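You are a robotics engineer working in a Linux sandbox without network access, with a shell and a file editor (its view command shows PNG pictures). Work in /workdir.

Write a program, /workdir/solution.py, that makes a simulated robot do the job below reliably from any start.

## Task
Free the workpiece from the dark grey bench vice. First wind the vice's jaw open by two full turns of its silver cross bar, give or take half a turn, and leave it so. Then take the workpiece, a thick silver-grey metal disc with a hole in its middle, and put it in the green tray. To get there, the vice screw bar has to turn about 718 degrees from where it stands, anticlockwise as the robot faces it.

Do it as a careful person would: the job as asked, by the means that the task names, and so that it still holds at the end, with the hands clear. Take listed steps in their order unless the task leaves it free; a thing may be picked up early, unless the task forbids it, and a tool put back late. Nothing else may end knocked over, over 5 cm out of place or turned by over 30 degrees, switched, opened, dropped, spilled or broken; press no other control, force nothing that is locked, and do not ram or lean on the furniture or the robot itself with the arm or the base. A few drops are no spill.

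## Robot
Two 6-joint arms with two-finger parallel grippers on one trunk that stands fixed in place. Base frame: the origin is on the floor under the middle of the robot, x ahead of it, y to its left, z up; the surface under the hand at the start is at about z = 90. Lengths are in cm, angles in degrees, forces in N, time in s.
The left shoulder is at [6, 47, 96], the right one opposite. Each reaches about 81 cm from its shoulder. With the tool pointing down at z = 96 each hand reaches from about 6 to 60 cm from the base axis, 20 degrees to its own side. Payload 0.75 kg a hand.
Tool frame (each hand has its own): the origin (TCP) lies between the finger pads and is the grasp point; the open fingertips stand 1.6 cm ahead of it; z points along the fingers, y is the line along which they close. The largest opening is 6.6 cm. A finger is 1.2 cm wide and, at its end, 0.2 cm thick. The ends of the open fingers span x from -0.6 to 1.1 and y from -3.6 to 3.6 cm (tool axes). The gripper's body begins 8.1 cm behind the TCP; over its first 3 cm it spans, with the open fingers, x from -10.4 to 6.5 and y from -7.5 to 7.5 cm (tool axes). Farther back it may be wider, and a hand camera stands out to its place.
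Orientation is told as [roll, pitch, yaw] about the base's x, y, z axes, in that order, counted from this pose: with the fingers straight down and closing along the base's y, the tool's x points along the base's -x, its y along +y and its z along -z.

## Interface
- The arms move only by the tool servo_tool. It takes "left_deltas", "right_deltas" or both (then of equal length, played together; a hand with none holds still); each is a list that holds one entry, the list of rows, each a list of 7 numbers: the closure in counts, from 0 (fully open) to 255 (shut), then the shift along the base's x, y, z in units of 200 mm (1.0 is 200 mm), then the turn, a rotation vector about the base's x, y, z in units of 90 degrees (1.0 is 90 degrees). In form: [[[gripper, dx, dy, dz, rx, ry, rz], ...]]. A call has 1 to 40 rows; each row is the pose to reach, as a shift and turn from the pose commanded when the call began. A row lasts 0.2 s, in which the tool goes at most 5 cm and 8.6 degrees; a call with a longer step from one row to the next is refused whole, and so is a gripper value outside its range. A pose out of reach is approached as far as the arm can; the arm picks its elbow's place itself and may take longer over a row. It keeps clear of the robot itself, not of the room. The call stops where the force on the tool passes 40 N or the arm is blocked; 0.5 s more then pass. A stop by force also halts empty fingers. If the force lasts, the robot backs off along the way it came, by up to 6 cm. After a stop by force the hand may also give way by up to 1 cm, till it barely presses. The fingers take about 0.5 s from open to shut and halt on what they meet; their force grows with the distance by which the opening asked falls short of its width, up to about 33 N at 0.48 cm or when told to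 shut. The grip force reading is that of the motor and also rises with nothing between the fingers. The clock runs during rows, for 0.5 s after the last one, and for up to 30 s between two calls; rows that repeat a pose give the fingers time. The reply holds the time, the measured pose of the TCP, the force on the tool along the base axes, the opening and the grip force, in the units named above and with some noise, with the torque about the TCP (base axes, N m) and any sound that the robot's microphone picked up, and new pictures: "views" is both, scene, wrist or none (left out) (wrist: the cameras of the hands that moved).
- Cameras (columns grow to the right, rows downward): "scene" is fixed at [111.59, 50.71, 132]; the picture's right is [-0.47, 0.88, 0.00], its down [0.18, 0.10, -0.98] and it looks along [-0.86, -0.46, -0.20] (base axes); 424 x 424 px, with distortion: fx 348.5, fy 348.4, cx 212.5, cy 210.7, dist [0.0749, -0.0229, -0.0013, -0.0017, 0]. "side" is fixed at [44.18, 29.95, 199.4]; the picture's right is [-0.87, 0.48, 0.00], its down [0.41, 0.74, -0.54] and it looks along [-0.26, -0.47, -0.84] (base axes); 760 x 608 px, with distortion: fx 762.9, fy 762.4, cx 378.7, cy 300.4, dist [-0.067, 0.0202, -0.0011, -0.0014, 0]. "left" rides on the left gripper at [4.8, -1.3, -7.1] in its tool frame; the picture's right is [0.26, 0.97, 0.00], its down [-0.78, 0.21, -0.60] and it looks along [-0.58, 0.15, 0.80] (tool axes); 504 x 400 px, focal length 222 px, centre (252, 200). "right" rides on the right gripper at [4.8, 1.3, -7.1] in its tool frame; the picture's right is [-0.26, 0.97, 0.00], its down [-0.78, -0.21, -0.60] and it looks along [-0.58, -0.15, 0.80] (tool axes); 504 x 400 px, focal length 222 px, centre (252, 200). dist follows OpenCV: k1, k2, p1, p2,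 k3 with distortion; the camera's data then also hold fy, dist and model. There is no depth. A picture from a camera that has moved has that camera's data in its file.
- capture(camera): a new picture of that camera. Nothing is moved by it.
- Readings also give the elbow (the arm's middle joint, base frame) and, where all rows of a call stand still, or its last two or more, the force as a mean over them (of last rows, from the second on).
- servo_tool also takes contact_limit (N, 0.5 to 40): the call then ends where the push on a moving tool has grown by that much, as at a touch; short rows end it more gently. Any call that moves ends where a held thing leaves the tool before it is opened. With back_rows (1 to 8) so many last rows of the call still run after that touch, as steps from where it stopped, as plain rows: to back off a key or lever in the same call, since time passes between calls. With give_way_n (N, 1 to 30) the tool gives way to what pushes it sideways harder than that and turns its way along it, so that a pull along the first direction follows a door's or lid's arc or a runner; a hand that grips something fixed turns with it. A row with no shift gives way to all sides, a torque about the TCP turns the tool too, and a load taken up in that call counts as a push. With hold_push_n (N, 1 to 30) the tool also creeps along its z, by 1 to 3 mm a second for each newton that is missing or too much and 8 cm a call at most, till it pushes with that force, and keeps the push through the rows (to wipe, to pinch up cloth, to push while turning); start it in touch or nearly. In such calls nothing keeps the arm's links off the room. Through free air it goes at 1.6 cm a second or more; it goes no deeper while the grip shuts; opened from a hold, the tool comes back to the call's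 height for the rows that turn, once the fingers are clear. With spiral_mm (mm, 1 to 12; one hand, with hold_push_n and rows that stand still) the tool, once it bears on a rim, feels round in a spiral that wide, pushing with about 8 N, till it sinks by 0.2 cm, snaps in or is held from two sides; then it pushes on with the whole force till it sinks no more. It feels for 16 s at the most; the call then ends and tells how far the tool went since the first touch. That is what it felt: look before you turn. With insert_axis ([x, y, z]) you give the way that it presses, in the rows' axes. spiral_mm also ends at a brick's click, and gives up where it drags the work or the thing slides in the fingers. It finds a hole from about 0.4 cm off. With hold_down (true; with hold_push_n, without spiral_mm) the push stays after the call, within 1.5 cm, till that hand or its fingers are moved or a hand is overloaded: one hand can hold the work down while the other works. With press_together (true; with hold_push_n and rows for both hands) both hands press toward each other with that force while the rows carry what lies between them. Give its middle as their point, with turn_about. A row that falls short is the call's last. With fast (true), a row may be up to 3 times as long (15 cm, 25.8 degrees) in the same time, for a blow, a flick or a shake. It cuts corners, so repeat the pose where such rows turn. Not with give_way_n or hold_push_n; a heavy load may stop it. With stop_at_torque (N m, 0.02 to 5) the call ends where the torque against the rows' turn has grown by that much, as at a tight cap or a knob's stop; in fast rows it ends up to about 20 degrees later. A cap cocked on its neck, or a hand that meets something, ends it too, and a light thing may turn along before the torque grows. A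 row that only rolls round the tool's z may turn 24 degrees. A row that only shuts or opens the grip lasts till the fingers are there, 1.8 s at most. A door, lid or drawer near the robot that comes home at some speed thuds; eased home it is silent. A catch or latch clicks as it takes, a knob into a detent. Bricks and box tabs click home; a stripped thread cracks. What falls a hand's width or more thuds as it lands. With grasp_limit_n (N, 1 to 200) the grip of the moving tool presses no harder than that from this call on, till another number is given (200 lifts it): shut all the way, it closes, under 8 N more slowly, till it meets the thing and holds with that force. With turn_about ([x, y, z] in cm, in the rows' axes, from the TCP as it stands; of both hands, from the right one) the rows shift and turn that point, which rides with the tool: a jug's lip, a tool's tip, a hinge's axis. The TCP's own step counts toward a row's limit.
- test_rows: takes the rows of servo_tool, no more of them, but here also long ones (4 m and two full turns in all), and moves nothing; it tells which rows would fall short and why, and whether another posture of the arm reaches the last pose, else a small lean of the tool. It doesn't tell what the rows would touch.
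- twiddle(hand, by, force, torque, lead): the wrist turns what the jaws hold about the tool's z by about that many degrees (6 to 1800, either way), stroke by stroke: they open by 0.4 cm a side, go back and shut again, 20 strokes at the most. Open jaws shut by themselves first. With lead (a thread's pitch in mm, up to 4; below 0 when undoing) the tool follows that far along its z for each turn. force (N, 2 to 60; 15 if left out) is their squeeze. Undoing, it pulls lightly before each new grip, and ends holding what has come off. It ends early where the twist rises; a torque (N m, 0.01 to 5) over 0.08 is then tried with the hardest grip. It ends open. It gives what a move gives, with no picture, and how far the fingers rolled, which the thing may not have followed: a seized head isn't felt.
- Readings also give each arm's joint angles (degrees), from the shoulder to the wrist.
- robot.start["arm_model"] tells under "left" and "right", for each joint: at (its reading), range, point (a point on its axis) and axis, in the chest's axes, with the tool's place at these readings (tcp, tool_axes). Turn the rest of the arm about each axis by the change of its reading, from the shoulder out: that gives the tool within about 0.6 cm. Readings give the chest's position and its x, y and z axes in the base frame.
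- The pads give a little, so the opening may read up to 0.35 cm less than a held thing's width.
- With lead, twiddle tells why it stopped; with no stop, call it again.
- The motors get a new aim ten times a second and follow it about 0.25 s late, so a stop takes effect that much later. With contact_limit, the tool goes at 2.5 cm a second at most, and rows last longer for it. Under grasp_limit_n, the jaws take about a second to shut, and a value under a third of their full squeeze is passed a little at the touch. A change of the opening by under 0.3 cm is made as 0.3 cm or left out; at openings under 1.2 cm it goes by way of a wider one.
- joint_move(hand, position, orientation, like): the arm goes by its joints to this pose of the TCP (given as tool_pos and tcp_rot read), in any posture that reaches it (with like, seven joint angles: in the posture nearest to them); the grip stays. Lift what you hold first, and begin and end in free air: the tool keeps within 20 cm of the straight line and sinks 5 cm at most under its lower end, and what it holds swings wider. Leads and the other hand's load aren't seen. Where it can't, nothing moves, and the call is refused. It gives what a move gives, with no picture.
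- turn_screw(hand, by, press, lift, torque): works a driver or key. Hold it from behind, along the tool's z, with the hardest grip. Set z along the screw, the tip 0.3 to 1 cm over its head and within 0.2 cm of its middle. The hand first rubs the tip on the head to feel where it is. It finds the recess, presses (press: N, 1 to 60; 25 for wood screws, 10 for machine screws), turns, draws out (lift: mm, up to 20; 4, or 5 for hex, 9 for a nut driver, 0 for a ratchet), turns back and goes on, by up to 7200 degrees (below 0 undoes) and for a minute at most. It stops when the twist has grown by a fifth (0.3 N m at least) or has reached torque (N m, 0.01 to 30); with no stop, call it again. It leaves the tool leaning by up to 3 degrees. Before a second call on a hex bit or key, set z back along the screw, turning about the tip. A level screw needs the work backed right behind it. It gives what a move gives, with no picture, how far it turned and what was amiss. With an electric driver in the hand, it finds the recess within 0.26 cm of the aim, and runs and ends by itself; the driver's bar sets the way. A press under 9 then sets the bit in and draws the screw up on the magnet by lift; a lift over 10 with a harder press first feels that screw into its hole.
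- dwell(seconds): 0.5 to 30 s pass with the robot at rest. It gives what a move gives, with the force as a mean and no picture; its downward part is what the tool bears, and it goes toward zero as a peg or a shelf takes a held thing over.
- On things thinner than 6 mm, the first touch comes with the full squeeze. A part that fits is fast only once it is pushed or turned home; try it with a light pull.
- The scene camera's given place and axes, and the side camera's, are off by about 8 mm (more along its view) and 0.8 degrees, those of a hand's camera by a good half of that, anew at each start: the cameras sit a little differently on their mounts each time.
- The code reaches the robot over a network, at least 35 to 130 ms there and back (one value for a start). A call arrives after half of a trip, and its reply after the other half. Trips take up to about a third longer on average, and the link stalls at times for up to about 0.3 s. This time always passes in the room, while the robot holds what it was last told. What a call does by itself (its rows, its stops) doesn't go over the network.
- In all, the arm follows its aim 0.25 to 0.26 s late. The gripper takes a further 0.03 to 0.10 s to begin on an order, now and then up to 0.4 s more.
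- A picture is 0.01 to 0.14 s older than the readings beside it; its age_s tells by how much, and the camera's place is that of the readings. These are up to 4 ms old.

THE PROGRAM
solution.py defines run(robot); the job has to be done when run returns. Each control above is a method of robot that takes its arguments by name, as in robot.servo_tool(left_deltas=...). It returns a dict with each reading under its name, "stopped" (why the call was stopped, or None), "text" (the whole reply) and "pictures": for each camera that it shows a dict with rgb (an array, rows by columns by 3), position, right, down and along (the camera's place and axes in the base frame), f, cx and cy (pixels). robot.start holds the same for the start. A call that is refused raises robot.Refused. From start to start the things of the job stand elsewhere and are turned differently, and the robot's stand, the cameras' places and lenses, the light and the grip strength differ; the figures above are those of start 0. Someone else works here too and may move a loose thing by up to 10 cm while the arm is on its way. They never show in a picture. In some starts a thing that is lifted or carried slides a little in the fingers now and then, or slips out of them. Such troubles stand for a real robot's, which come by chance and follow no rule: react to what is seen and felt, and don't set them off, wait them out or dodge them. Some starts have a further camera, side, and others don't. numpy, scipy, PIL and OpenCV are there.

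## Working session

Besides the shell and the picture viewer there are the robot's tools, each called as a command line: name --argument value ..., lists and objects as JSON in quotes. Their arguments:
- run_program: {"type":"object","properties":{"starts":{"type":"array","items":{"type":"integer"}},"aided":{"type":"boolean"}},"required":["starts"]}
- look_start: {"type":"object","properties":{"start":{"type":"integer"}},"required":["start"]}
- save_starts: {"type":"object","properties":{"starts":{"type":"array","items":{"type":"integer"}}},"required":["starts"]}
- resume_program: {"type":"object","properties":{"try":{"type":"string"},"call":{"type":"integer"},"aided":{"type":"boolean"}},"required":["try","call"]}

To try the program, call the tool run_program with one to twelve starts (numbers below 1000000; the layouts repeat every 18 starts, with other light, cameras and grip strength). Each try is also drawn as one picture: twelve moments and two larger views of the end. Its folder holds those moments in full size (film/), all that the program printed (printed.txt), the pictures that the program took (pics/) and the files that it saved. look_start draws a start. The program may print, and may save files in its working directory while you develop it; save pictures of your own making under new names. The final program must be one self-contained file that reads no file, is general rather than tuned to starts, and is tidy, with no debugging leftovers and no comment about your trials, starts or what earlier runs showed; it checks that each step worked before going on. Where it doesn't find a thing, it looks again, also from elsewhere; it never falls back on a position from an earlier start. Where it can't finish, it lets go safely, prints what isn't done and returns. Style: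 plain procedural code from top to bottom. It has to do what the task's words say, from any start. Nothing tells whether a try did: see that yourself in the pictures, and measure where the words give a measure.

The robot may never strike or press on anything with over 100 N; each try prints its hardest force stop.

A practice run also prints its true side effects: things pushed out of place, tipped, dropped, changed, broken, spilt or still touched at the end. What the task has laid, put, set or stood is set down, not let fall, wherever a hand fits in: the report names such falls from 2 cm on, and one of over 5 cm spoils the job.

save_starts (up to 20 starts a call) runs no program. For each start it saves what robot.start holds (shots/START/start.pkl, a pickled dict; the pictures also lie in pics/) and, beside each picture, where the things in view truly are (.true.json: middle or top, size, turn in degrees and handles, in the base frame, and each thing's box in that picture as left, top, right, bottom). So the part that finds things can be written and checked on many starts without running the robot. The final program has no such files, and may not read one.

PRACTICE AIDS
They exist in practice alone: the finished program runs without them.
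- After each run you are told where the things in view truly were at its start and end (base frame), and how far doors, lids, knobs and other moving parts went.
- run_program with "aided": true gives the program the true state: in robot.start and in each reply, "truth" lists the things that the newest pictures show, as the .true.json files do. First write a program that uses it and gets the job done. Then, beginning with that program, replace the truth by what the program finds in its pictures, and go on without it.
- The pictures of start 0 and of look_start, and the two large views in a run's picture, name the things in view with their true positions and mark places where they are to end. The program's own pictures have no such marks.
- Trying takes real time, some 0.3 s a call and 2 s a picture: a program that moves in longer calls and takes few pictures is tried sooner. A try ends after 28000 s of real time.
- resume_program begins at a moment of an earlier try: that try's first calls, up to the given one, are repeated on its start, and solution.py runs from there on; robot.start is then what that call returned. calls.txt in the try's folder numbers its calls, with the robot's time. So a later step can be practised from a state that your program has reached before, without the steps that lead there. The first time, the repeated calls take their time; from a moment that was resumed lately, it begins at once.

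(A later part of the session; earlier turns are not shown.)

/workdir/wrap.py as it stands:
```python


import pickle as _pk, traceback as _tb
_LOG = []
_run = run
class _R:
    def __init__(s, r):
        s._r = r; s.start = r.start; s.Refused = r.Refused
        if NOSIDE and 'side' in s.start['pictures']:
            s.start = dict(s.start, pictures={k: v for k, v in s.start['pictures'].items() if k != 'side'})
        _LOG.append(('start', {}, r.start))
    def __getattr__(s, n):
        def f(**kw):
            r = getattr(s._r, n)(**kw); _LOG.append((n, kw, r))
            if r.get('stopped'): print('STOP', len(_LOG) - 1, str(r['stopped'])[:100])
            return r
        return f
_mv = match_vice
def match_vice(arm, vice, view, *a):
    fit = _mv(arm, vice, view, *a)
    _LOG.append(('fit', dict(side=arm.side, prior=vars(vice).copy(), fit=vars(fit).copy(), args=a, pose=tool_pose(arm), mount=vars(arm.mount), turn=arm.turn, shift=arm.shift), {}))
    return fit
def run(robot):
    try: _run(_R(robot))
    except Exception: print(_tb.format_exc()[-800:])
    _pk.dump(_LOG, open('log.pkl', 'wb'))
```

```bash
cd /workdir && cat mk.sh && cat src/p1.py src/p2.py
```

```text
#!/bin/bash
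cd /workdir
cat src/p*.py > solution.py
if [ "$1" != final ]; then echo "NOSIDE=${1:-False}" >> solution.py; cat wrap.py >> solution.py; fi
python3 -m py_compile solution.py && wc -l solution.py
"""Wind a bench vice open by two turns, take the disc out of it and set it down in the green tray.

The arms' readings are too coarse for this work, so each hand matches a model of the vice to the
edges in its own pictures and corrects its readings by that. Lengths are in cm, angles in radians.
The vice's axes: x along the screw toward the cross bar, y along the jaws, z up; their origin lies
on the bench under the face of the fixed jaw.
"""
import warnings
from types import SimpleNamespace

import cv2
import numpy as np
from scipy import ndimage
from scipy.spatial import ConvexHull
from scipy.spatial.transform import Rotation

DEG = np.pi / 180
UP = np.array([0.0, 0.0, 1.0])
TOOL_DOWN = np.diag([-1.0, 1.0, -1.0])
BENCH_HEIGHT = 90.0
WANTED_TURN = 720 * DEG

FIXED, JAW, BAR = range(3)      # the parts of the vice that move together
SCREW_HEIGHT = 5.8
SCREW_LEAD = 0.6 / (360 * DEG)
BAR_FROM_JAW = 7.56
SLIDE_HEIGHT = 8.6
JAW_HEIGHT = 12.4
ANVIL_TOP = np.array([-8.76, 0, 9.4])
BOLT_HEADS = np.array([(x, y, 1.8) for x in (-9.1, -2.1) for y in (-6.5, 6.5)])
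DISC_RADIUS, DISC_HEIGHT = 2.25, 1.2
TRAY_LENGTH, TRAY_WIDTH, TRAY_HEIGHT, TRAY_FLOOR = 14.0, 10.0, 1.6, 0.4
FINGER_MIDDLE = 0.17            # of the fingertips, along the tool's x
FINGER_REACH = 1.6              # from the TCP to the fingertips
HAND_LENGTH = 20.0              # from the wrist to the TCP
ARM_REACH = 56.5                # from the shoulder to the wrist, with the elbow still a little bent


# ---------------------------------------------------------------- geometry

def rot(vector):
    return Rotation.from_rotvec(vector).as_matrix()


def rotvec(matrix):
    return Rotation.from_matrix(matrix).as_rotvec()


def unit(vector):
    return vector / (np.linalg.norm(vector, axis=-1, keepdims=True) + 1e-9)


def changed(record, **fields):
    return SimpleNamespace(**{**vars(record), **fields})


def placement(origin, axes=np.eye(3), gap=0.0, bar=0.0):
    """Where a model stands; for the vice also the gap of its jaws and the angle of its bar."""
    return SimpleNamespace(o=np.array(origin, float), R=axes, gap=gap, bar=bar)


def moved(place, step, pivot):
    """The placement after a step: turn about the pivot (3), shift (3), gap, bar."""
    turn = rot(step[:3])
    return placement(pivot + turn @ (place.o - pivot) + step[3:6], turn @ place.R,
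                     place.gap + step[6], place.bar + step[7])


def step_between(first, second, pivot):
    turn = second.R @ first.R.T
    return np.r_[rotvec(turn), second.o - pivot - turn @ (first.o - pivot),
                 second.gap - first.gap, second.bar - first.bar]


def freedom(turn, shift, gap=0.0, bar=0.0):
    """How far each number of a step may be expected to go."""
    return np.r_[np.ones(3) * turn, np.ones(3) * shift, gap, bar] + 1e-5


# ---------------------------------------------------------------- models

def solid(points, part=FIXED, crease=25 * DEG):
    """The convex body around the points, with its faces and edges."""
    points = np.asarray(points, float)
    hull = ConvexHull(points)
    planes, face = np.unique(hull.equations.round(5), axis=0, return_inverse=True)
    face = face.ravel()
    edges = np.array([(corners[k - 1], corners[k - 2], face[i], face[near[k]])
                      for i, (corners, near) in enumerate(zip(hull.simplices, hull.neighbors))
                      for k in range(3) if near[k] > i and face[i] != face[near[k]]])
    sharp = (planes[edges[:, 2], :3] * planes[edges[:, 3], :3]).sum(1) < np.cos(crease)
    return SimpleNamespace(planes=planes, starts=points[edges[:, 0]], ends=points[edges[:, 1]],
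                           faces=edges[:, 2:], sharp=sharp, part=part)


def wire(points):
    """A line through the points that hides nothing."""
    count = len(points) - 1
    return SimpleNamespace(planes=np.array([[0.0, 0, 0, 1]]), starts=points[:-1], ends=points[1:],
                           faces=np.zeros((count, 2), int), sharp=np.ones(count, bool), part=FIXED)


def prism(profile, half_width):
    return [(x, side * half_width, z) for x, z in profile for side in (-1, 1)]


def box(x0, x1, half_width, z0, z1):
    return prism([(x, z) for x in (x0, x1) for z in (z0, z1)], half_width)


def lathe(axis, centre, profile, count=24):
    """Points of a round body; the profile lists (place along the axis, radius)."""
    angles = np.arange(count) * 2 * np.pi / count
    rings = [np.c_[np.full(count, at), r * np.cos(angles), r * np.sin(angles)] for at, r in profile]
    return np.roll(np.vstack(rings), axis, 1) + centre


def vice_model():
    foot = [lathe(2, (x, y, 0), [(0, 1.93), (1.15, 1.93)], 16) for x in (-10.01, -1.15) for y in (-6.53, 6.53)]
    knob = np.array([(-0.89, 0.51), (-0.41, 0.75), (0, 0.85), (0.41, 0.75), (0.72, 0.46), (0.84, 0.14)])
    knobs = [solid(lathe(1, (BAR_FROM_JAW, side * 7.56, SCREW_HEIGHT), knob * (side, 1), 16), BAR, 80 * DEG)
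             for side in (-1, 1)]
    return [
        solid(np.vstack(foot)),
        solid(box(-11.48, -1.08, 3.88, 1.15, 8.92)),                                        # body
        solid(box(-10.86, -6.66, 2.76, 8.92, 9.4)),                                         # anvil
        solid(prism([(-5.71, 8.92), (-2.97, 12.11), (-2.46, 12.11), (-2.46, 8.92)], 3.68)),  # neck
        solid(box(-2.46, -0.71, 6.86, 9.3, 12.18)),                                         # jaws and plates
        solid(box(-0.71, 0, 7.06, 9.2, 12.38)),
        solid(box(0, 0.71, 7.06, 9.2, 12.38), JAW),
        solid(box(0.71, 2.46, 6.86, 9.3, 12.18), JAW),
        solid(box(-9, 0.74, 2.35, 3.51, SLIDE_HEIGHT), JAW),                                # slide
        solid(prism([(0.74, 2.98), (0.74, 11.73), (3.49, 11.93), (5.57, 8.54), (5.57, 2.96)], 3.69), JAW),
        solid(lathe(0, (0, 0, SCREW_HEIGHT), [(5.57, 1.51), (8.72, 1.51)]), JAW),           # hub
        solid(lathe(1, (BAR_FROM_JAW, 0, SCREW_HEIGHT), [(-7.56, 0.51), (7.56, 0.51)]), BAR),
    ] + knobs


def finger_model(opening):
    """The outline of both fingertips, in the tool's axes."""
    tip = np.array([(1.23, 1.29, -1.14), (0.66, 0.05, 1.66), (-0.32, 0, 1.54), (-1.25, 0.26, -1.14)])
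    return [wire((tip + (0, opening / 2, 0)) * (1, side, 1)) for side in (-1, 1)]


def face_model(*rings):
    """The rim of the disc's upper face and further rings, each given as (depth, radius)."""
    circles = [lathe(2, (0, 0, 0), [(DISC_HEIGHT - depth, radius)], 32) for depth, radius in ((0, DISC_RADIUS),) + rings]
    return [wire(np.vstack([circle, circle[:1]])) for circle in circles]


def tray_model():
    """The tray's floor and its four walls."""
    floor = np.array(box(-TRAY_LENGTH / 2, TRAY_LENGTH / 2, TRAY_WIDTH / 2, 0, TRAY_FLOOR))
    block = floor * (1, 1, TRAY_HEIGHT / TRAY_FLOOR)
    sides = [block[block[:, axis] * side > 0] for axis in (0, 1) for side in (-1, 1)]
    return [solid(floor)] + [solid(np.vstack([side, side * (0.92, 0.88, 1)])) for side in sides]


def hand_points():
    """Points on the open fingers, the camera and the gripper's body, in the tool's axes."""
    fingers = [(x, side * y, z) for side in (-1, 1)
               for xs, ys, z in (((-0.3, 0.7), (3.3, 3.6), 1.6), ((-0.8, 1.0), (3.3, 4.1), 0.2),
                                 ((-1.3, 1.3), (3.3, 4.6), -1.2), ((-1.8, 1.8), (3.3, 5.5), -4.5))
               for x in xs for y in ys]
    camera = [(x, y, -6.5) for x in (3, 6) for y in (-3, 0, 3)]
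    body = [(x, y, -8.1) for x in np.linspace(-10.4, 6.5, 9) for y in np.linspace(-7.5, 7.5, 7)]
    return np.array(fingers + camera + body)


VICE, TRAY, HAND = vice_model(), tray_model(), hand_points()
BORED_FACE, PLAIN_FACE = face_model((0, 1.05), (0.35, 0.6)), face_model((0, 0.6))


# ---------------------------------------------------------------- pictures

def make_view(picture, axes=None, origin=None):
    """A picture with its camera, its colour slopes and the mask of the pixels that may be used."""
    if axes is None:
        u, _, v = np.linalg.svd(np.c_[picture["right"], picture["down"], picture["along"]])
        axes, origin = u @ v, np.array(picture["position"], float)
    image = cv2.GaussianBlur(picture["rgb"].astype(np.float32), (0, 0), 1)
    level = 8 * (cv2.GaussianBlur(image, (0, 0), 4) + 20)
    slopes = [cv2.Sobel(image, -1, k, 1 - k) / level for k in (1, 0)]
    free = np.zeros(image.shape[:2], np.float32)
    free[3:-3, 3:-3] = 1
    return SimpleNamespace(R=axes, o=origin, f=picture["f"], centre=np.array([picture["cx"], picture["cy"]]) - 0.5,
                           dist=picture.get("dist", (0, 0)), image=image, free=free, vice=None,
                           slopes=[2.5 * s - 1.5 * s.mean(2, keepdims=True) for s in slopes])


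def project(view, points):
    local = (points - view.o) @ view.R
    flat = local[..., :2] / np.maximum(local[..., 2:], 0.5)
    r2 = np.minimum((flat * flat).sum(-1, keepdims=True), 1)
    return flat * (1 + view.dist[0] * r2 + view.dist[1] * r2 * r2) * view.f + view.centre


def sample(image, pixels):
    pixels = pixels.astype(np.float32)
    return cv2.remap(image, pixels[..., 0], pixels[..., 1], cv2.INTER_LINEAR)


def mask_out(view, pixels, margin):
    hull = [cv2.convexHull(np.clip(pixels, -5000, 5000).astype(np.int32))]
    cv2.fillPoly(view.free, hull, 0)
    cv2.polylines(view.free, hull, True, 0, 2 * margin)


def part_frame(part, place):
    axes, origin = place.R, place.o
    if part != FIXED:
        origin = origin + axes[:, 0] * place.gap
    if part == BAR:
        turn = rot([place.bar, 0, 0])
        axes, origin = axes @ turn, origin + axes @ (UP - turn @ UP) * SCREW_HEIGHT
    return axes, origin


def face_planes(body, place):
    axes, origin = part_frame(body.part, place)
    normals = body.planes[:, :3] @ axes.T
    return np.c_[normals, body.planes[:, 3] - normals @ origin]


def in_sight(model, place, view, points):
    """Which points lie in front of the camera with no body of the model in between."""
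    rays = points - view.o
    seen = rays @ view.R[:, 2] > 1
    for body in model:
        planes = face_planes(body, place)
        rate = rays @ planes[:, :3].T + 1e-9
        crossing = -(planes[:, :3] @ view.o + planes[:, 3] + 0.01) / rate
        seen &= np.where(rate < 0, crossing, 0).max(1) >= np.where(rate > 0, crossing, 1).min(1)
    return seen


def outline(model, place, view, spacing=4):
    """Points on the model's visible edges, the edges' directions there and their parts."""
    points, directions, parts = [np.zeros((0, 3))], [np.zeros((0, 3))], []
    for body in model:
        planes = face_planes(body, place)
        front = (planes[:, :3] @ view.o + planes[:, 3] > 0)[body.faces]
        shown = (front[:, 0] != front[:, 1]) | (front[:, 0] & body.sharp)
        if not shown.any():
            continue
        axes, origin = part_frame(body.part, place)
        starts, ends = body.starts[shown] @ axes.T + origin, body.ends[shown] @ axes.T + origin
        lengths = np.minimum(np.linalg.norm(project(view, starts) - project(view, ends), axis=1), 500) / spacing
        total = np.cumsum(lengths)
        marks = np.arange(0.5, total[-1])
        edge = np.searchsorted(total, marks)
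        spans = (ends - starts)[edge]
        points.append(ends[edge] - spans * ((total[edge] - marks) / lengths[edge])[:, None])
        directions.append(unit(spans))
        parts += [body.part] * len(marks)
    points, directions, parts = np.vstack(points), np.vstack(directions), np.array(parts, int)
    seen = in_sight(model, place, view, points) if view.vice is None else in_sight(VICE, view.vice, view, points)
    return points[seen], directions[seen], parts[seen]


def edge_normals(view, points, directions):
    pixels = project(view, points)
    along = unit(project(view, points + 0.05 * directions) - pixels)
    return pixels, along[..., ::-1] * (-1, 1)


# ---------------------------------------------------------------- matching models to pictures

def edge_peaks(view, pixels, normals, reach):
    """Offset and strength (0 to 1) of the picture's edges along each normal."""
    steps = np.arange(-reach - 1, reach + 2)
    lines = pixels[:, None] + steps[:, None] * normals[:, None]
    along = normals[:, ::-1] * (1, -1)
    sx, sy = (sum(sample(slope, lines + side * along[:, None]) for side in (-1.5, 0, 1.5)) / 3 for slope in view.slopes)
    across, askew = (np.sqrt(((sx * d[:, :1, None] + sy * d[:, 1:, None]) ** 2).mean(2)) for d in (normals, along))
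    before, here, after = across[:, :-2], across[:, 1:-1], across[:, 2:]
    is_peak = (here > before) & (here >= after) & (sample(view.free, lines[:, 1:-1]) > 0.99)
    offsets = steps[1:-1] + np.clip((before - after) / (2 * np.minimum(before - 2 * here + after, -1e-9)), -0.5, 0.5)
    return offsets, is_peak * here ** 2 / (here ** 2 + 0.02 ** 2 + 9 * askew[:, 1:-1] ** 2)


def refine(model, place, expected, spread, pivot, view, widths=(4, 2.5, 1.5, 1, 1)):
    """Draw the model's outline onto the nearest edges. The result tells what share of it found one."""
    for width in widths:
        points, directions, parts = outline(model, place, view)
        pixels, normals = edge_normals(view, points, directions)
        usable = sample(view.free, pixels[:, None])[:, 0] > 0.99 if len(points) else np.zeros(0, bool)
        if usable.sum() < 15:
            return changed(place, match=0.0, bar_match=0.0, merit=-np.inf)
        points, parts, pixels, normals = points[usable], parts[usable], pixels[usable], normals[usable]
        offsets, strengths = edge_peaks(view, pixels, normals, int(3 * width) + 1)
        screw = place.R[:, 0]
        motions = [np.cross(axis, points - pivot) for axis in np.eye(3)] + list(np.eye(3)) + [
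            (parts != FIXED)[:, None] * screw,
            (parts == BAR)[:, None] * np.cross(screw, points - place.o - place.R[:, 2] * SCREW_HEIGHT)]
        jacobian = np.stack([((project(view, points + 1e-3 * m) - pixels) * normals).sum(1) * 1e3 for m in motions], 1)
        strayed, step = step_between(expected, place, pivot), np.zeros(8)
        for _ in range(4):
            weights = strengths * np.exp(-0.5 * ((offsets - (jacobian @ step)[:, None]) / width) ** 2)
            total = weights.sum(1)
            weighted = jacobian.T * total / (total + 0.25) / (8 * width ** 2)
            step = np.linalg.solve(weighted @ jacobian + np.diag(spread ** -2.0),
                                   weighted @ ((weights * offsets).sum(1) / (total + 1e-9)) - strayed / spread ** 2)
        place = moved(place, step, pivot)
    hits = (strengths * np.exp(-0.5 * ((offsets - (jacobian @ step)[:, None]) / 1.3) ** 2)).max(1)
    surprise = (((strayed + step) / spread) ** 2).sum()
    return changed(place, match=hits.mean(), bar_match=hits[parts == BAR].sum() / ((parts == BAR).sum() + 5),
                   merit=(hits - 0.15).sum() - surprise)


def edge_maps(view, blur):
    """For twelve directions: how near each pixel is to an edge of that direction, less the clutter around it."""
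    sx, sy = view.slopes
    xx, xy, yy = (sx * sx).mean(2), (sx * sy).mean(2), (sy * sy).mean(2)
    maps = []
    for angle in np.arange(12) * np.pi / 12:
        c, s = np.cos(angle), np.sin(angle)
        across = c * c * xx + 2 * c * s * xy + s * s * yy
        edges = (across / (across + 0.025 ** 2 + 12 * (xx + yy - across)) * view.free).astype(np.float32)
        near = cv2.dilate(cv2.GaussianBlur(edges, (0, 0), 1), np.ones((blur, blur)))
        near = cv2.GaussianBlur(near, (0, 0), blur / 3)
        maps.append((near - 0.7 * cv2.GaussianBlur(near, (0, 0), 3 * blur + 4)) * view.free)
    return np.pad(np.array(maps), ((0, 0), (1, 1), (1, 1)))


def votes(maps, pixels, normals):
    direction = np.round(np.arctan2(normals[..., 1], normals[..., 0]) / np.pi * 12).astype(int) % 12
    column = np.clip(pixels[..., 0] + 1.5, 0, maps.shape[2] - 1).astype(int)
    row = np.clip(pixels[..., 1] + 1.5, 0, maps.shape[1] - 1).astype(int)
    return maps[direction, row, column].sum(-1)


def likely_places(model, place, view, maps, reach, count):
    """The placements, up to the angle reach off as the camera sees it, whose outlines lie best on edges."""
    points, directions, _ = outline(model, place, view, 7)
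    if len(points) < 10:
        return []
    sight = points.mean(0) - view.o
    across = unit(np.cross(sight, view.R[:, 1]))
    marks = np.arange(-reach, reach, 3 / view.f)
    swings = np.array([a * across + b * np.cross(unit(sight), across)
                       for a in marks for b in marks if np.hypot(a, b) <= reach])
    turns, found = rot(swings).transpose(0, 2, 1), []
    for roll in np.array([-6, -3, 0, 3, 6]) * DEG:
        for stretch in (-0.1, -0.05, 0, 0.05, 0.1):
            turn = rot(unit(sight) * roll)
            rays = (points - view.o) @ turn.T + sight * stretch
            _, normals = edge_normals(view, rays + view.o, directions @ turn.T)
            score = votes(maps, project(view, rays @ turns + view.o), normals) * (1 + stretch)
            found += [(score[k], swings[k], roll, stretch) for k in np.argsort(-score)[:6]]
    places, taken = [], []
    for _, swing, roll, stretch in sorted(found, key=lambda entry: -entry[0]):
        key = np.r_[swing * view.f / 5, roll / 0.09, stretch / 0.09]
        if len(places) < count and all(np.linalg.norm(key - other) > 1 for other in taken):
            taken.append(key)
            rolled = moved(place, np.r_[unit(sight) * roll, sight * stretch, 0, 0], view.o)
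            places.append(moved(rolled, np.r_[swing, np.zeros(5)], view.o))
    return places


def locate(model, expected, spread, pivot, view, reach, count=5):
    """The best match of the model near the expected placement."""
    starts = [expected] + likely_places(model, expected, view, edge_maps(view, 3), reach, count)
    return max((refine(model, start, expected, spread, pivot, view) for start in starts), key=lambda fit: fit.merit)


def camera_mount(picture, position, axes, opening):
    """Axes and place of a hand's camera in the tool's axes, as its picture of the fingertips tells them."""
    view = make_view(picture)
    view.R, view.o = axes.T @ view.R, axes.T @ (view.o - position)
    fit = locate(finger_model(opening), placement(np.zeros(3)), freedom(0.4 * DEG, 0.5), view.o, view, 9 * DEG, 8)
    return SimpleNamespace(R=fit.R.T @ view.R, o=fit.R.T @ (view.o - fit.o), match=fit.match)


def hand_view(picture, position, axes, mount, opening):
    """The view of a hand's camera with the tool at this pose; the fingers are masked out."""
    view = make_view(picture, axes @ mount.R, position + axes @ mount.o)
    for finger in finger_model(opening):
        outer, tip_a, tip_b, inner = project(view, position + np.vstack([finger.starts, finger.ends[-1]]) @ axes.T)
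        mask_out(view, np.array([tip_a, tip_b, tip_a + 800 * unit(outer - tip_a), tip_b + 800 * unit(inner - tip_b)]), 5)
    return view


def tints(view):
    """Log ratios of green and of blue to red, freed of the picture's colour cast."""
    levels = np.log(cv2.GaussianBlur(view.image, (0, 0), 1.5) + 8)
    ratios = levels[..., 1:] - levels[..., :1]
    return (ratios - np.median(ratios, (0, 1))).transpose(2, 0, 1)


def vice_paint(view):
    green, blue = tints(view)
    return np.exp(-0.5 * (((blue - 0.24) / 0.06) ** 2 + ((green - 0.62 * blue) / 0.03) ** 2)) * view.free


def tray_paint(view):
    green, blue = tints(view)
    return np.clip((green - 0.6 * np.maximum(blue, 0) - 0.08) / 0.08, 0, 1) * view.free


SEARCH_STEP = 1.5
SEARCH_GRID = np.stack(np.meshgrid(np.arange(8, 68, SEARCH_STEP), np.arange(-52, 53, SEARCH_STEP),
                                   [BENCH_HEIGHT], indexing="ij"), -1)[:, :, 0]
SEARCH_YAWS = np.arange(0, 360, 10) * DEG


def vice_votes(view):
    """How well the vice would fit the view at each heading and place of the search grid, in standard scores."""
    score = np.zeros((len(SEARCH_YAWS),) + SEARCH_GRID.shape[:2])
    paint = np.pad(cv2.GaussianBlur(vice_paint(view), (0, 0), 3), 1)
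    maps = {}
    for i, j in np.ndindex(*(np.array(score.shape[1:]) // 10)):
        patch = np.s_[10 * i:10 * i + 10, 10 * j:10 * j + 10]
        origins = SEARCH_GRID[patch].reshape(-1, 1, 3)
        middle = origins.mean((0, 1))
        if sample(paint, project(view, origins + UP * SLIDE_HEIGHT)).max() < 0.2:
            continue
        scale = view.f / np.linalg.norm(middle + UP * SLIDE_HEIGHT - view.o)
        blur = int(np.clip(scale * SEARCH_STEP / 2, 1, 4)) * 2 + 1
        if blur not in maps:
            maps[blur] = edge_maps(view, blur) + 0.6 * paint
        for k, yaw in enumerate(SEARCH_YAWS):
            points, directions, _ = outline(VICE, placement(middle, rot(UP * yaw), 2 * DISC_RADIUS), view, 1.2 * scale)
            _, normals = edge_normals(view, points, directions)
            total = votes(maps[blur], project(view, points - middle + origins), normals)
            score[k][patch] = total.reshape(10, 10) / np.sqrt(len(points) + 1)
    return score
```

```bash
cd /workdir && cat src/p3.py src/p4.py
```

```text
# ---------------------------------------------------------------- moving the arms

def make_arm(robot, side):
    """An arm's state. turn and shift correct its readings; mount is its camera's pose on the tool."""
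    start = robot.start
    shoulder = np.array(start["chest position"]) + start["arm_model"][side]["point"][1] @ np.array(start["chest axes"])
    arm = SimpleNamespace(robot=robot, side=side, reply=start, shoulder=shoulder, closure=0,
                          turn=np.eye(3), shift=np.zeros(3))
    arm.mount = camera_mount(start["pictures"][side], *tool_pose(arm), reading(arm, "grip_width"))
    return arm


def reading(arm, name):
    return np.array(arm.reply[f"{arm.side}_{name}"], float)


def tool_pose(arm):
    axes = Rotation.from_euler("xyz", reading(arm, "tcp_rot"), degrees=True).as_matrix() @ TOOL_DOWN
    return reading(arm, "tool_pos") + arm.shift, arm.turn @ axes


def servo(arm, shift=np.zeros(3), turn=np.zeros(3), rest=0, **options):
    """Shift and turn the commanded pose, then rest for some rows. False if the robot stopped short."""
    count = int(np.clip(np.ceil(max(np.linalg.norm(shift) / 2.5, np.linalg.norm(turn) / (7 * DEG))), 1, 40 - rest))
    shares = np.r_[np.arange(1, count + 1) / count, np.ones(rest)]
    rows = [[arm.closure] + (share * np.r_[shift / 20, turn / (90 * DEG)]).tolist() for share in shares]
    arm.reply = arm.robot.servo_tool(**{f"{arm.side}_deltas": [rows]}, **options)
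    return not arm.reply["stopped"]


def move(arm, position, axes, stride=60.0, tolerance=0.8):
    """Steer the tool along a straight line, making up for the joints' give after each stride."""
    start = tool_pose(arm)[0]
    count = int(np.linalg.norm(position - start) / stride) + 1
    for share in np.r_[np.arange(1, count + 1) / count, 1, 1]:
        at, facing = tool_pose(arm)
        turn = arm.turn.T @ rotvec(axes @ facing.T)
        if np.linalg.norm(position - at) < tolerance and np.linalg.norm(turn) < 3 * DEG:
            break
        if not servo(arm, start + share * (position - start) - at, turn):
            return False
    return True


def overreach(arm, position, axes):
    return max(np.linalg.norm(position - HAND_LENGTH * axes[:, 2] - arm.shoulder) - ARM_REACH, 0.0)


def move_near(arm, position, axes, tolerance=2.0):
    """Go to the pose in free air, or as near to it at that height as the arm reaches with ease."""
    for _ in range(4):
        position = position + overreach(arm, position, axes) * unit((arm.shoulder - position) * (1, 1, 0))
    move(arm, position, axes, tolerance=tolerance)


def swing(arm, position, axes, wrist_pitch):
    """Go to a pose in free air by the joints, with the wrist bent to the given side."""
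    reach = position - arm.shoulder
    with warnings.catch_warnings():
        warnings.simplefilter("ignore")
        angles = Rotation.from_matrix(arm.turn.T @ axes @ TOOL_DOWN).as_euler("xyz", degrees=True)
    like = [-float(np.arctan2(reach[1], reach[0]) / DEG), 10, 0, 100, 0, wrist_pitch, 0]
    arm.reply = arm.robot.joint_move(hand=arm.side, position=(position - arm.shift).tolist(),
                                     orientation=angles.tolist(), like=like)


def rest_position(arm):
    return arm.shoulder + (24, 0, 21)


def go_to_rest(arm):
    move(arm, rest_position(arm), TOOL_DOWN, tolerance=2)


def grip(arm, closure):
    arm.closure = closure
    servo(arm, rest=3)


# ---------------------------------------------------------------- looking at the vice

def take_view(arm):
    picture = arm.robot.capture(camera=arm.side)["pictures"][arm.side]
    position, axes = tool_pose(arm)
    opening = reading(arm, "grip_width")
    if arm.mount.match < 0.85 and arm.closure == 0:
        fresh = camera_mount(picture, position - arm.shift, arm.turn.T @ axes, opening)
        arm.mount = max(arm.mount, fresh, key=lambda mount: mount.match)
    view = hand_view(picture, position, axes, arm.mount, opening)
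    if arm.closure:
        held = lathe(2, (FINGER_MIDDLE, 0, 0), [(0.3, DISC_RADIUS + 0.3), (2.2, DISC_RADIUS + 0.3)])
        mask_out(view, project(view, position + held @ axes.T), 3)
    return view


def match_vice(arm, vice, view, doubt, gap_doubt, bar_range):
    """Where the view shows the vice. Its bar may stand at any angle of bar_range."""
    pivot = tool_pose(arm)[0]
    spread = freedom(doubt * 2 * DEG, doubt * 0.6, gap_doubt, 10 * DEG)
    fit = locate(VICE, vice, spread, pivot, view, doubt * 5 * DEG)
    for bar in np.arange(*bar_range, 10 * DEG):
        if abs(bar - fit.bar) > 12 * DEG:
            other = refine(VICE, changed(fit, bar=bar), changed(vice, bar=bar), spread, pivot, view, (4, 2, 1))
            if other.merit > fit.merit + 3 and other.bar_match > fit.bar_match:
                fit = refine(VICE, other, changed(vice, bar=other.bar), spread, pivot, view)
    return fit


def align(arm, vice, fit, view):
    """Correct the arm's readings, and the view's camera, so that the vice is seen where it stands."""
    turn = vice.R @ fit.R.T
    position = tool_pose(arm)[0]
    arm.shift = arm.shift + vice.o + turn @ (position - fit.o) - position
    arm.turn = turn @ arm.turn
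    view.R, view.o = turn @ view.R, vice.o + turn @ (view.o - fit.o)


def look(arm, vice, doubt=1.0, gap_doubt=0.0, bar_range=(0, 0)):
    """Take a picture and, if it shows the vice clearly, align the arm by it."""
    view = take_view(arm)
    for widened in (doubt, doubt + 1.5):
        fit = match_vice(arm, vice, view, widened, gap_doubt, bar_range)
        if fit.match > min(0.4 + 0.05 * widened, 0.52) and fit.merit > 40 + 30 * widened:
            align(arm, vice, fit, view)
            shows_bar = fit.bar_match > 0.35
            vice.gap, vice.bar = fit.gap, fit.bar if shows_bar else vice.bar
            return changed(view, shows_vice=True, shows_bar=shows_bar)
    return changed(view, shows_vice=False, shows_bar=False)


def over_vice(vice, x, y, z, lean=0.0):
    """A pose with the fingers down and closing along the jaws; lean tips the hand away from the bar."""
    return vice.o + vice.R @ (x, y, z), vice.R @ rot([0, -lean, 0]) @ np.diag([1.0, -1, -1])


def overview_pose(vice):
    return over_vice(vice, 8, 0, 24)


def find_vice(robot, arms):
    """Search the fixed cameras' pictures, then make sure from above with the nearer hand."""
    def spread_out(score):
        return ndimage.maximum_filter(score, (1, 5, 5)) + 0.2 * score

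    def best_guess():
        k, i, j = np.unravel_index(score.argmax(), score.shape)
        return placement(SEARCH_GRID[i, j], rot(UP * SEARCH_YAWS[k]), 2 * DISC_RADIUS)

    score = sum(spread_out(vice_votes(make_view(picture)))
                for name, picture in robot.start["pictures"].items() if name not in ("left", "right"))
    for _ in range(6):
        visited = best_guess()
        arm = min(arms, key=lambda a: np.linalg.norm(a.shoulder - visited.o))
        for other in arms:
            if other is not arm:
                go_to_rest(other)
        move_near(arm, *overview_pose(visited))
        view = take_view(arm)
        score = score + spread_out(vice_votes(view))
        fit = match_vice(arm, best_guess(), view, 2.5, 0.3, (-90 * DEG, 90 * DEG))
        if fit.match > 0.45:
            position = tool_pose(arm)[0]
            level = rot(UP * np.arctan2(fit.R[1, 0], fit.R[0, 0]))
            vice = placement(position + level @ fit.R.T @ (fit.o - position), level, fit.gap, fit.bar)
            align(arm, vice, fit, view)
            if measure_gap(arm, vice):
                return vice, arm
        go_to_rest(arm)
        arm.turn, arm.shift = np.eye(3), np.zeros(3)
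        score[:, np.linalg.norm(SEARCH_GRID - visited.o, axis=2) < 8] -= 4
    raise RuntimeError("the vice was not found")


def measure_gap(arm, vice):
    """Set the vice's gap from two views from above. False if they don't show the vice."""
    gaps = []
    for pose in (overview_pose(vice), over_vice(vice, 4, 0, 21)):
        move_near(arm, *pose, tolerance=0.8)
        if look(arm, vice, 1.5, 0.5).shows_vice:
            gaps.append(vice.gap)
    if gaps:
        vice.gap = np.mean(gaps)
    return bool(gaps)


# ---------------------------------------------------------------- winding

STAND_OFF, THRESHOLD, ENGAGED = 5.5, 3.6, 0.55    # of the TCP from the bar
ROLL_LIMIT = 125 * DEG          # beyond it the hand's camera would swing under the hand
ENTRY_ANGLE, TOUCH_ANGLE = 63 * DEG, 22 * DEG    # from the fingers' line to the bar


def fork_pose(vice, back, roll, rise=0.0, dip=0.0):
    """A pose facing the hub, with the open fingers to both sides of the screw's axis."""
    axes = vice.R @ rot([0, -dip, 0]) @ rot([roll, 0, 0]) @ np.array([[0, 0, -1], [0, -1, 0], [-1.0, 0, 0]])
    centre = vice.o + vice.R @ (vice.gap + BAR_FROM_JAW + back, 0, SCREW_HEIGHT + rise)
    return centre - FINGER_MIDDLE * axes[:, 0], axes


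def fork_roll(arm, vice):
    down = vice.R.T @ tool_pose(arm)[1][:, 0]
    return np.arctan2(down[1], -down[2])


def watch_bar(arm, vice, expected=None, doubt=1.0):
    """Align the arm and follow the bar, which should by now have come to the expected angle."""
    before = vice.bar
    vice.bar = before if expected is None else expected
    vice.gap += SCREW_LEAD * (vice.bar - before)
    assumed = vice.bar
    view = look(arm, vice, doubt, 0.0, (min(before, assumed) - 30 * DEG, max(before, assumed) + 31 * DEG))
    vice.gap += SCREW_LEAD * (vice.bar - assumed)
    return view.shows_bar


def settle(arm, vice, back, roll):
    """Bring the fork to a place on the screw's axis, till a picture shows it there."""
    for _ in range(4):
        if not move(arm, *fork_pose(vice, back, roll), stride=1.2, tolerance=0.25):
            return False
        seen = watch_bar(arm, vice)
        miss = vice.R.T @ (tool_pose(arm)[0] - fork_pose(vice, back, roll)[0])
        if seen and abs(miss[0]) < 0.4 and np.hypot(miss[1], miss[2]) < 0.6:
            return True
    return False


def stroke(arm, vice, wanted):
    """Put the open fingers astride the hub, roll the bar on by up to half a turn toward wanted, and draw back."""
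    sense = np.sign(wanted - vice.bar)
    entry = (sense * vice.bar - ENTRY_ANGLE + ROLL_LIMIT) % np.pi - ROLL_LIMIT
    half_turns = sense * vice.bar - ENTRY_ANGLE - entry
    end = min(ROLL_LIMIT, sense * wanted - half_turns - TOUCH_ANGLE)
    start = fork_roll(arm, vice)
    for roll in np.linspace(start, sense * entry, int(abs(sense * entry - start) / (130 * DEG)) + 2)[1:]:
        move(arm, *fork_pose(vice, STAND_OFF, roll))
        watch_bar(arm, vice, doubt=1.5)
    if settle(arm, vice, THRESHOLD, sense * entry) and settle(arm, vice, ENGAGED, sense * entry):
        for roll in np.linspace(entry, end, int((end - entry) / (70 * DEG)) + 2)[1:]:
            went = move(arm, *fork_pose(vice, ENGAGED, sense * roll), tolerance=0.5)
            pushed_to = half_turns + sense * fork_roll(arm, vice) + TOUCH_ANGLE
            watch_bar(arm, vice, sense * max(sense * vice.bar, pushed_to))
            if not went or half_turns + roll + TOUCH_ANGLE - sense * vice.bar > 30 * DEG:
                break
        servo(arm, turn=arm.turn.T @ tool_pose(arm)[1][:, 2] * sense * 30 * DEG)
    move(arm, *fork_pose(vice, STAND_OFF, fork_roll(arm, vice), rise=0.5), stride=1.2)
    watch_bar(arm, vice)


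def wind(arm, vice, angle):
    """Turn the bar on by the angle, then take the arm away. Gives the angle that it was seen to turn."""
    high = fork_pose(vice, 9, 0, 14, 10 * DEG)
    swing(arm, *high, wrist_pitch=-60)
    turned = 0.0
    for rise, dip in ((4, 10), (6, 25), (1, 0)):
        move(arm, *fork_pose(vice, 9, 0, rise, dip * DEG))
        if look(arm, vice, 2.5, 0.0, (vice.bar - 90 * DEG, vice.bar + 90 * DEG)).shows_bar:
            first = vice.bar
            for _ in range(8):
                stroke(arm, vice, first + angle)
                turned = vice.bar - first
                if abs(angle - turned) < 20 * DEG:
                    break
            move(arm, *fork_pose(vice, STAND_OFF + 2, 0, rise=2), tolerance=1.5)
            break
    move(arm, *high, tolerance=2)
    swing(arm, rest_position(arm), TOOL_DOWN, wrist_pitch=100)
    return turned


def open_vice(winder, watcher, vice):
    """Wind the jaw open. The bar looks the same after half a turn, so the jaw's travel checks the count."""
    first_gap, turned = vice.gap, 0.0
    for _ in range(3):
        go_to_rest(watcher)
        turned += wind(winder, vice, WANTED_TURN - turned)
        measure_gap(watcher, vice)
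        miscount = (vice.gap - first_gap) / SCREW_LEAD - turned
        if abs(miscount) > 140 * DEG:
            turned += np.pi * np.round(miscount / np.pi)
        if abs(turned - WANTED_TURN) < 60 * DEG:
            print(f"The bar has turned by {turned / DEG:.0f} degrees, the jaw by {vice.gap - first_gap:.2f} cm.")
            return
    raise RuntimeError(f"the bar has turned by {turned / DEG:.0f} degrees")
```

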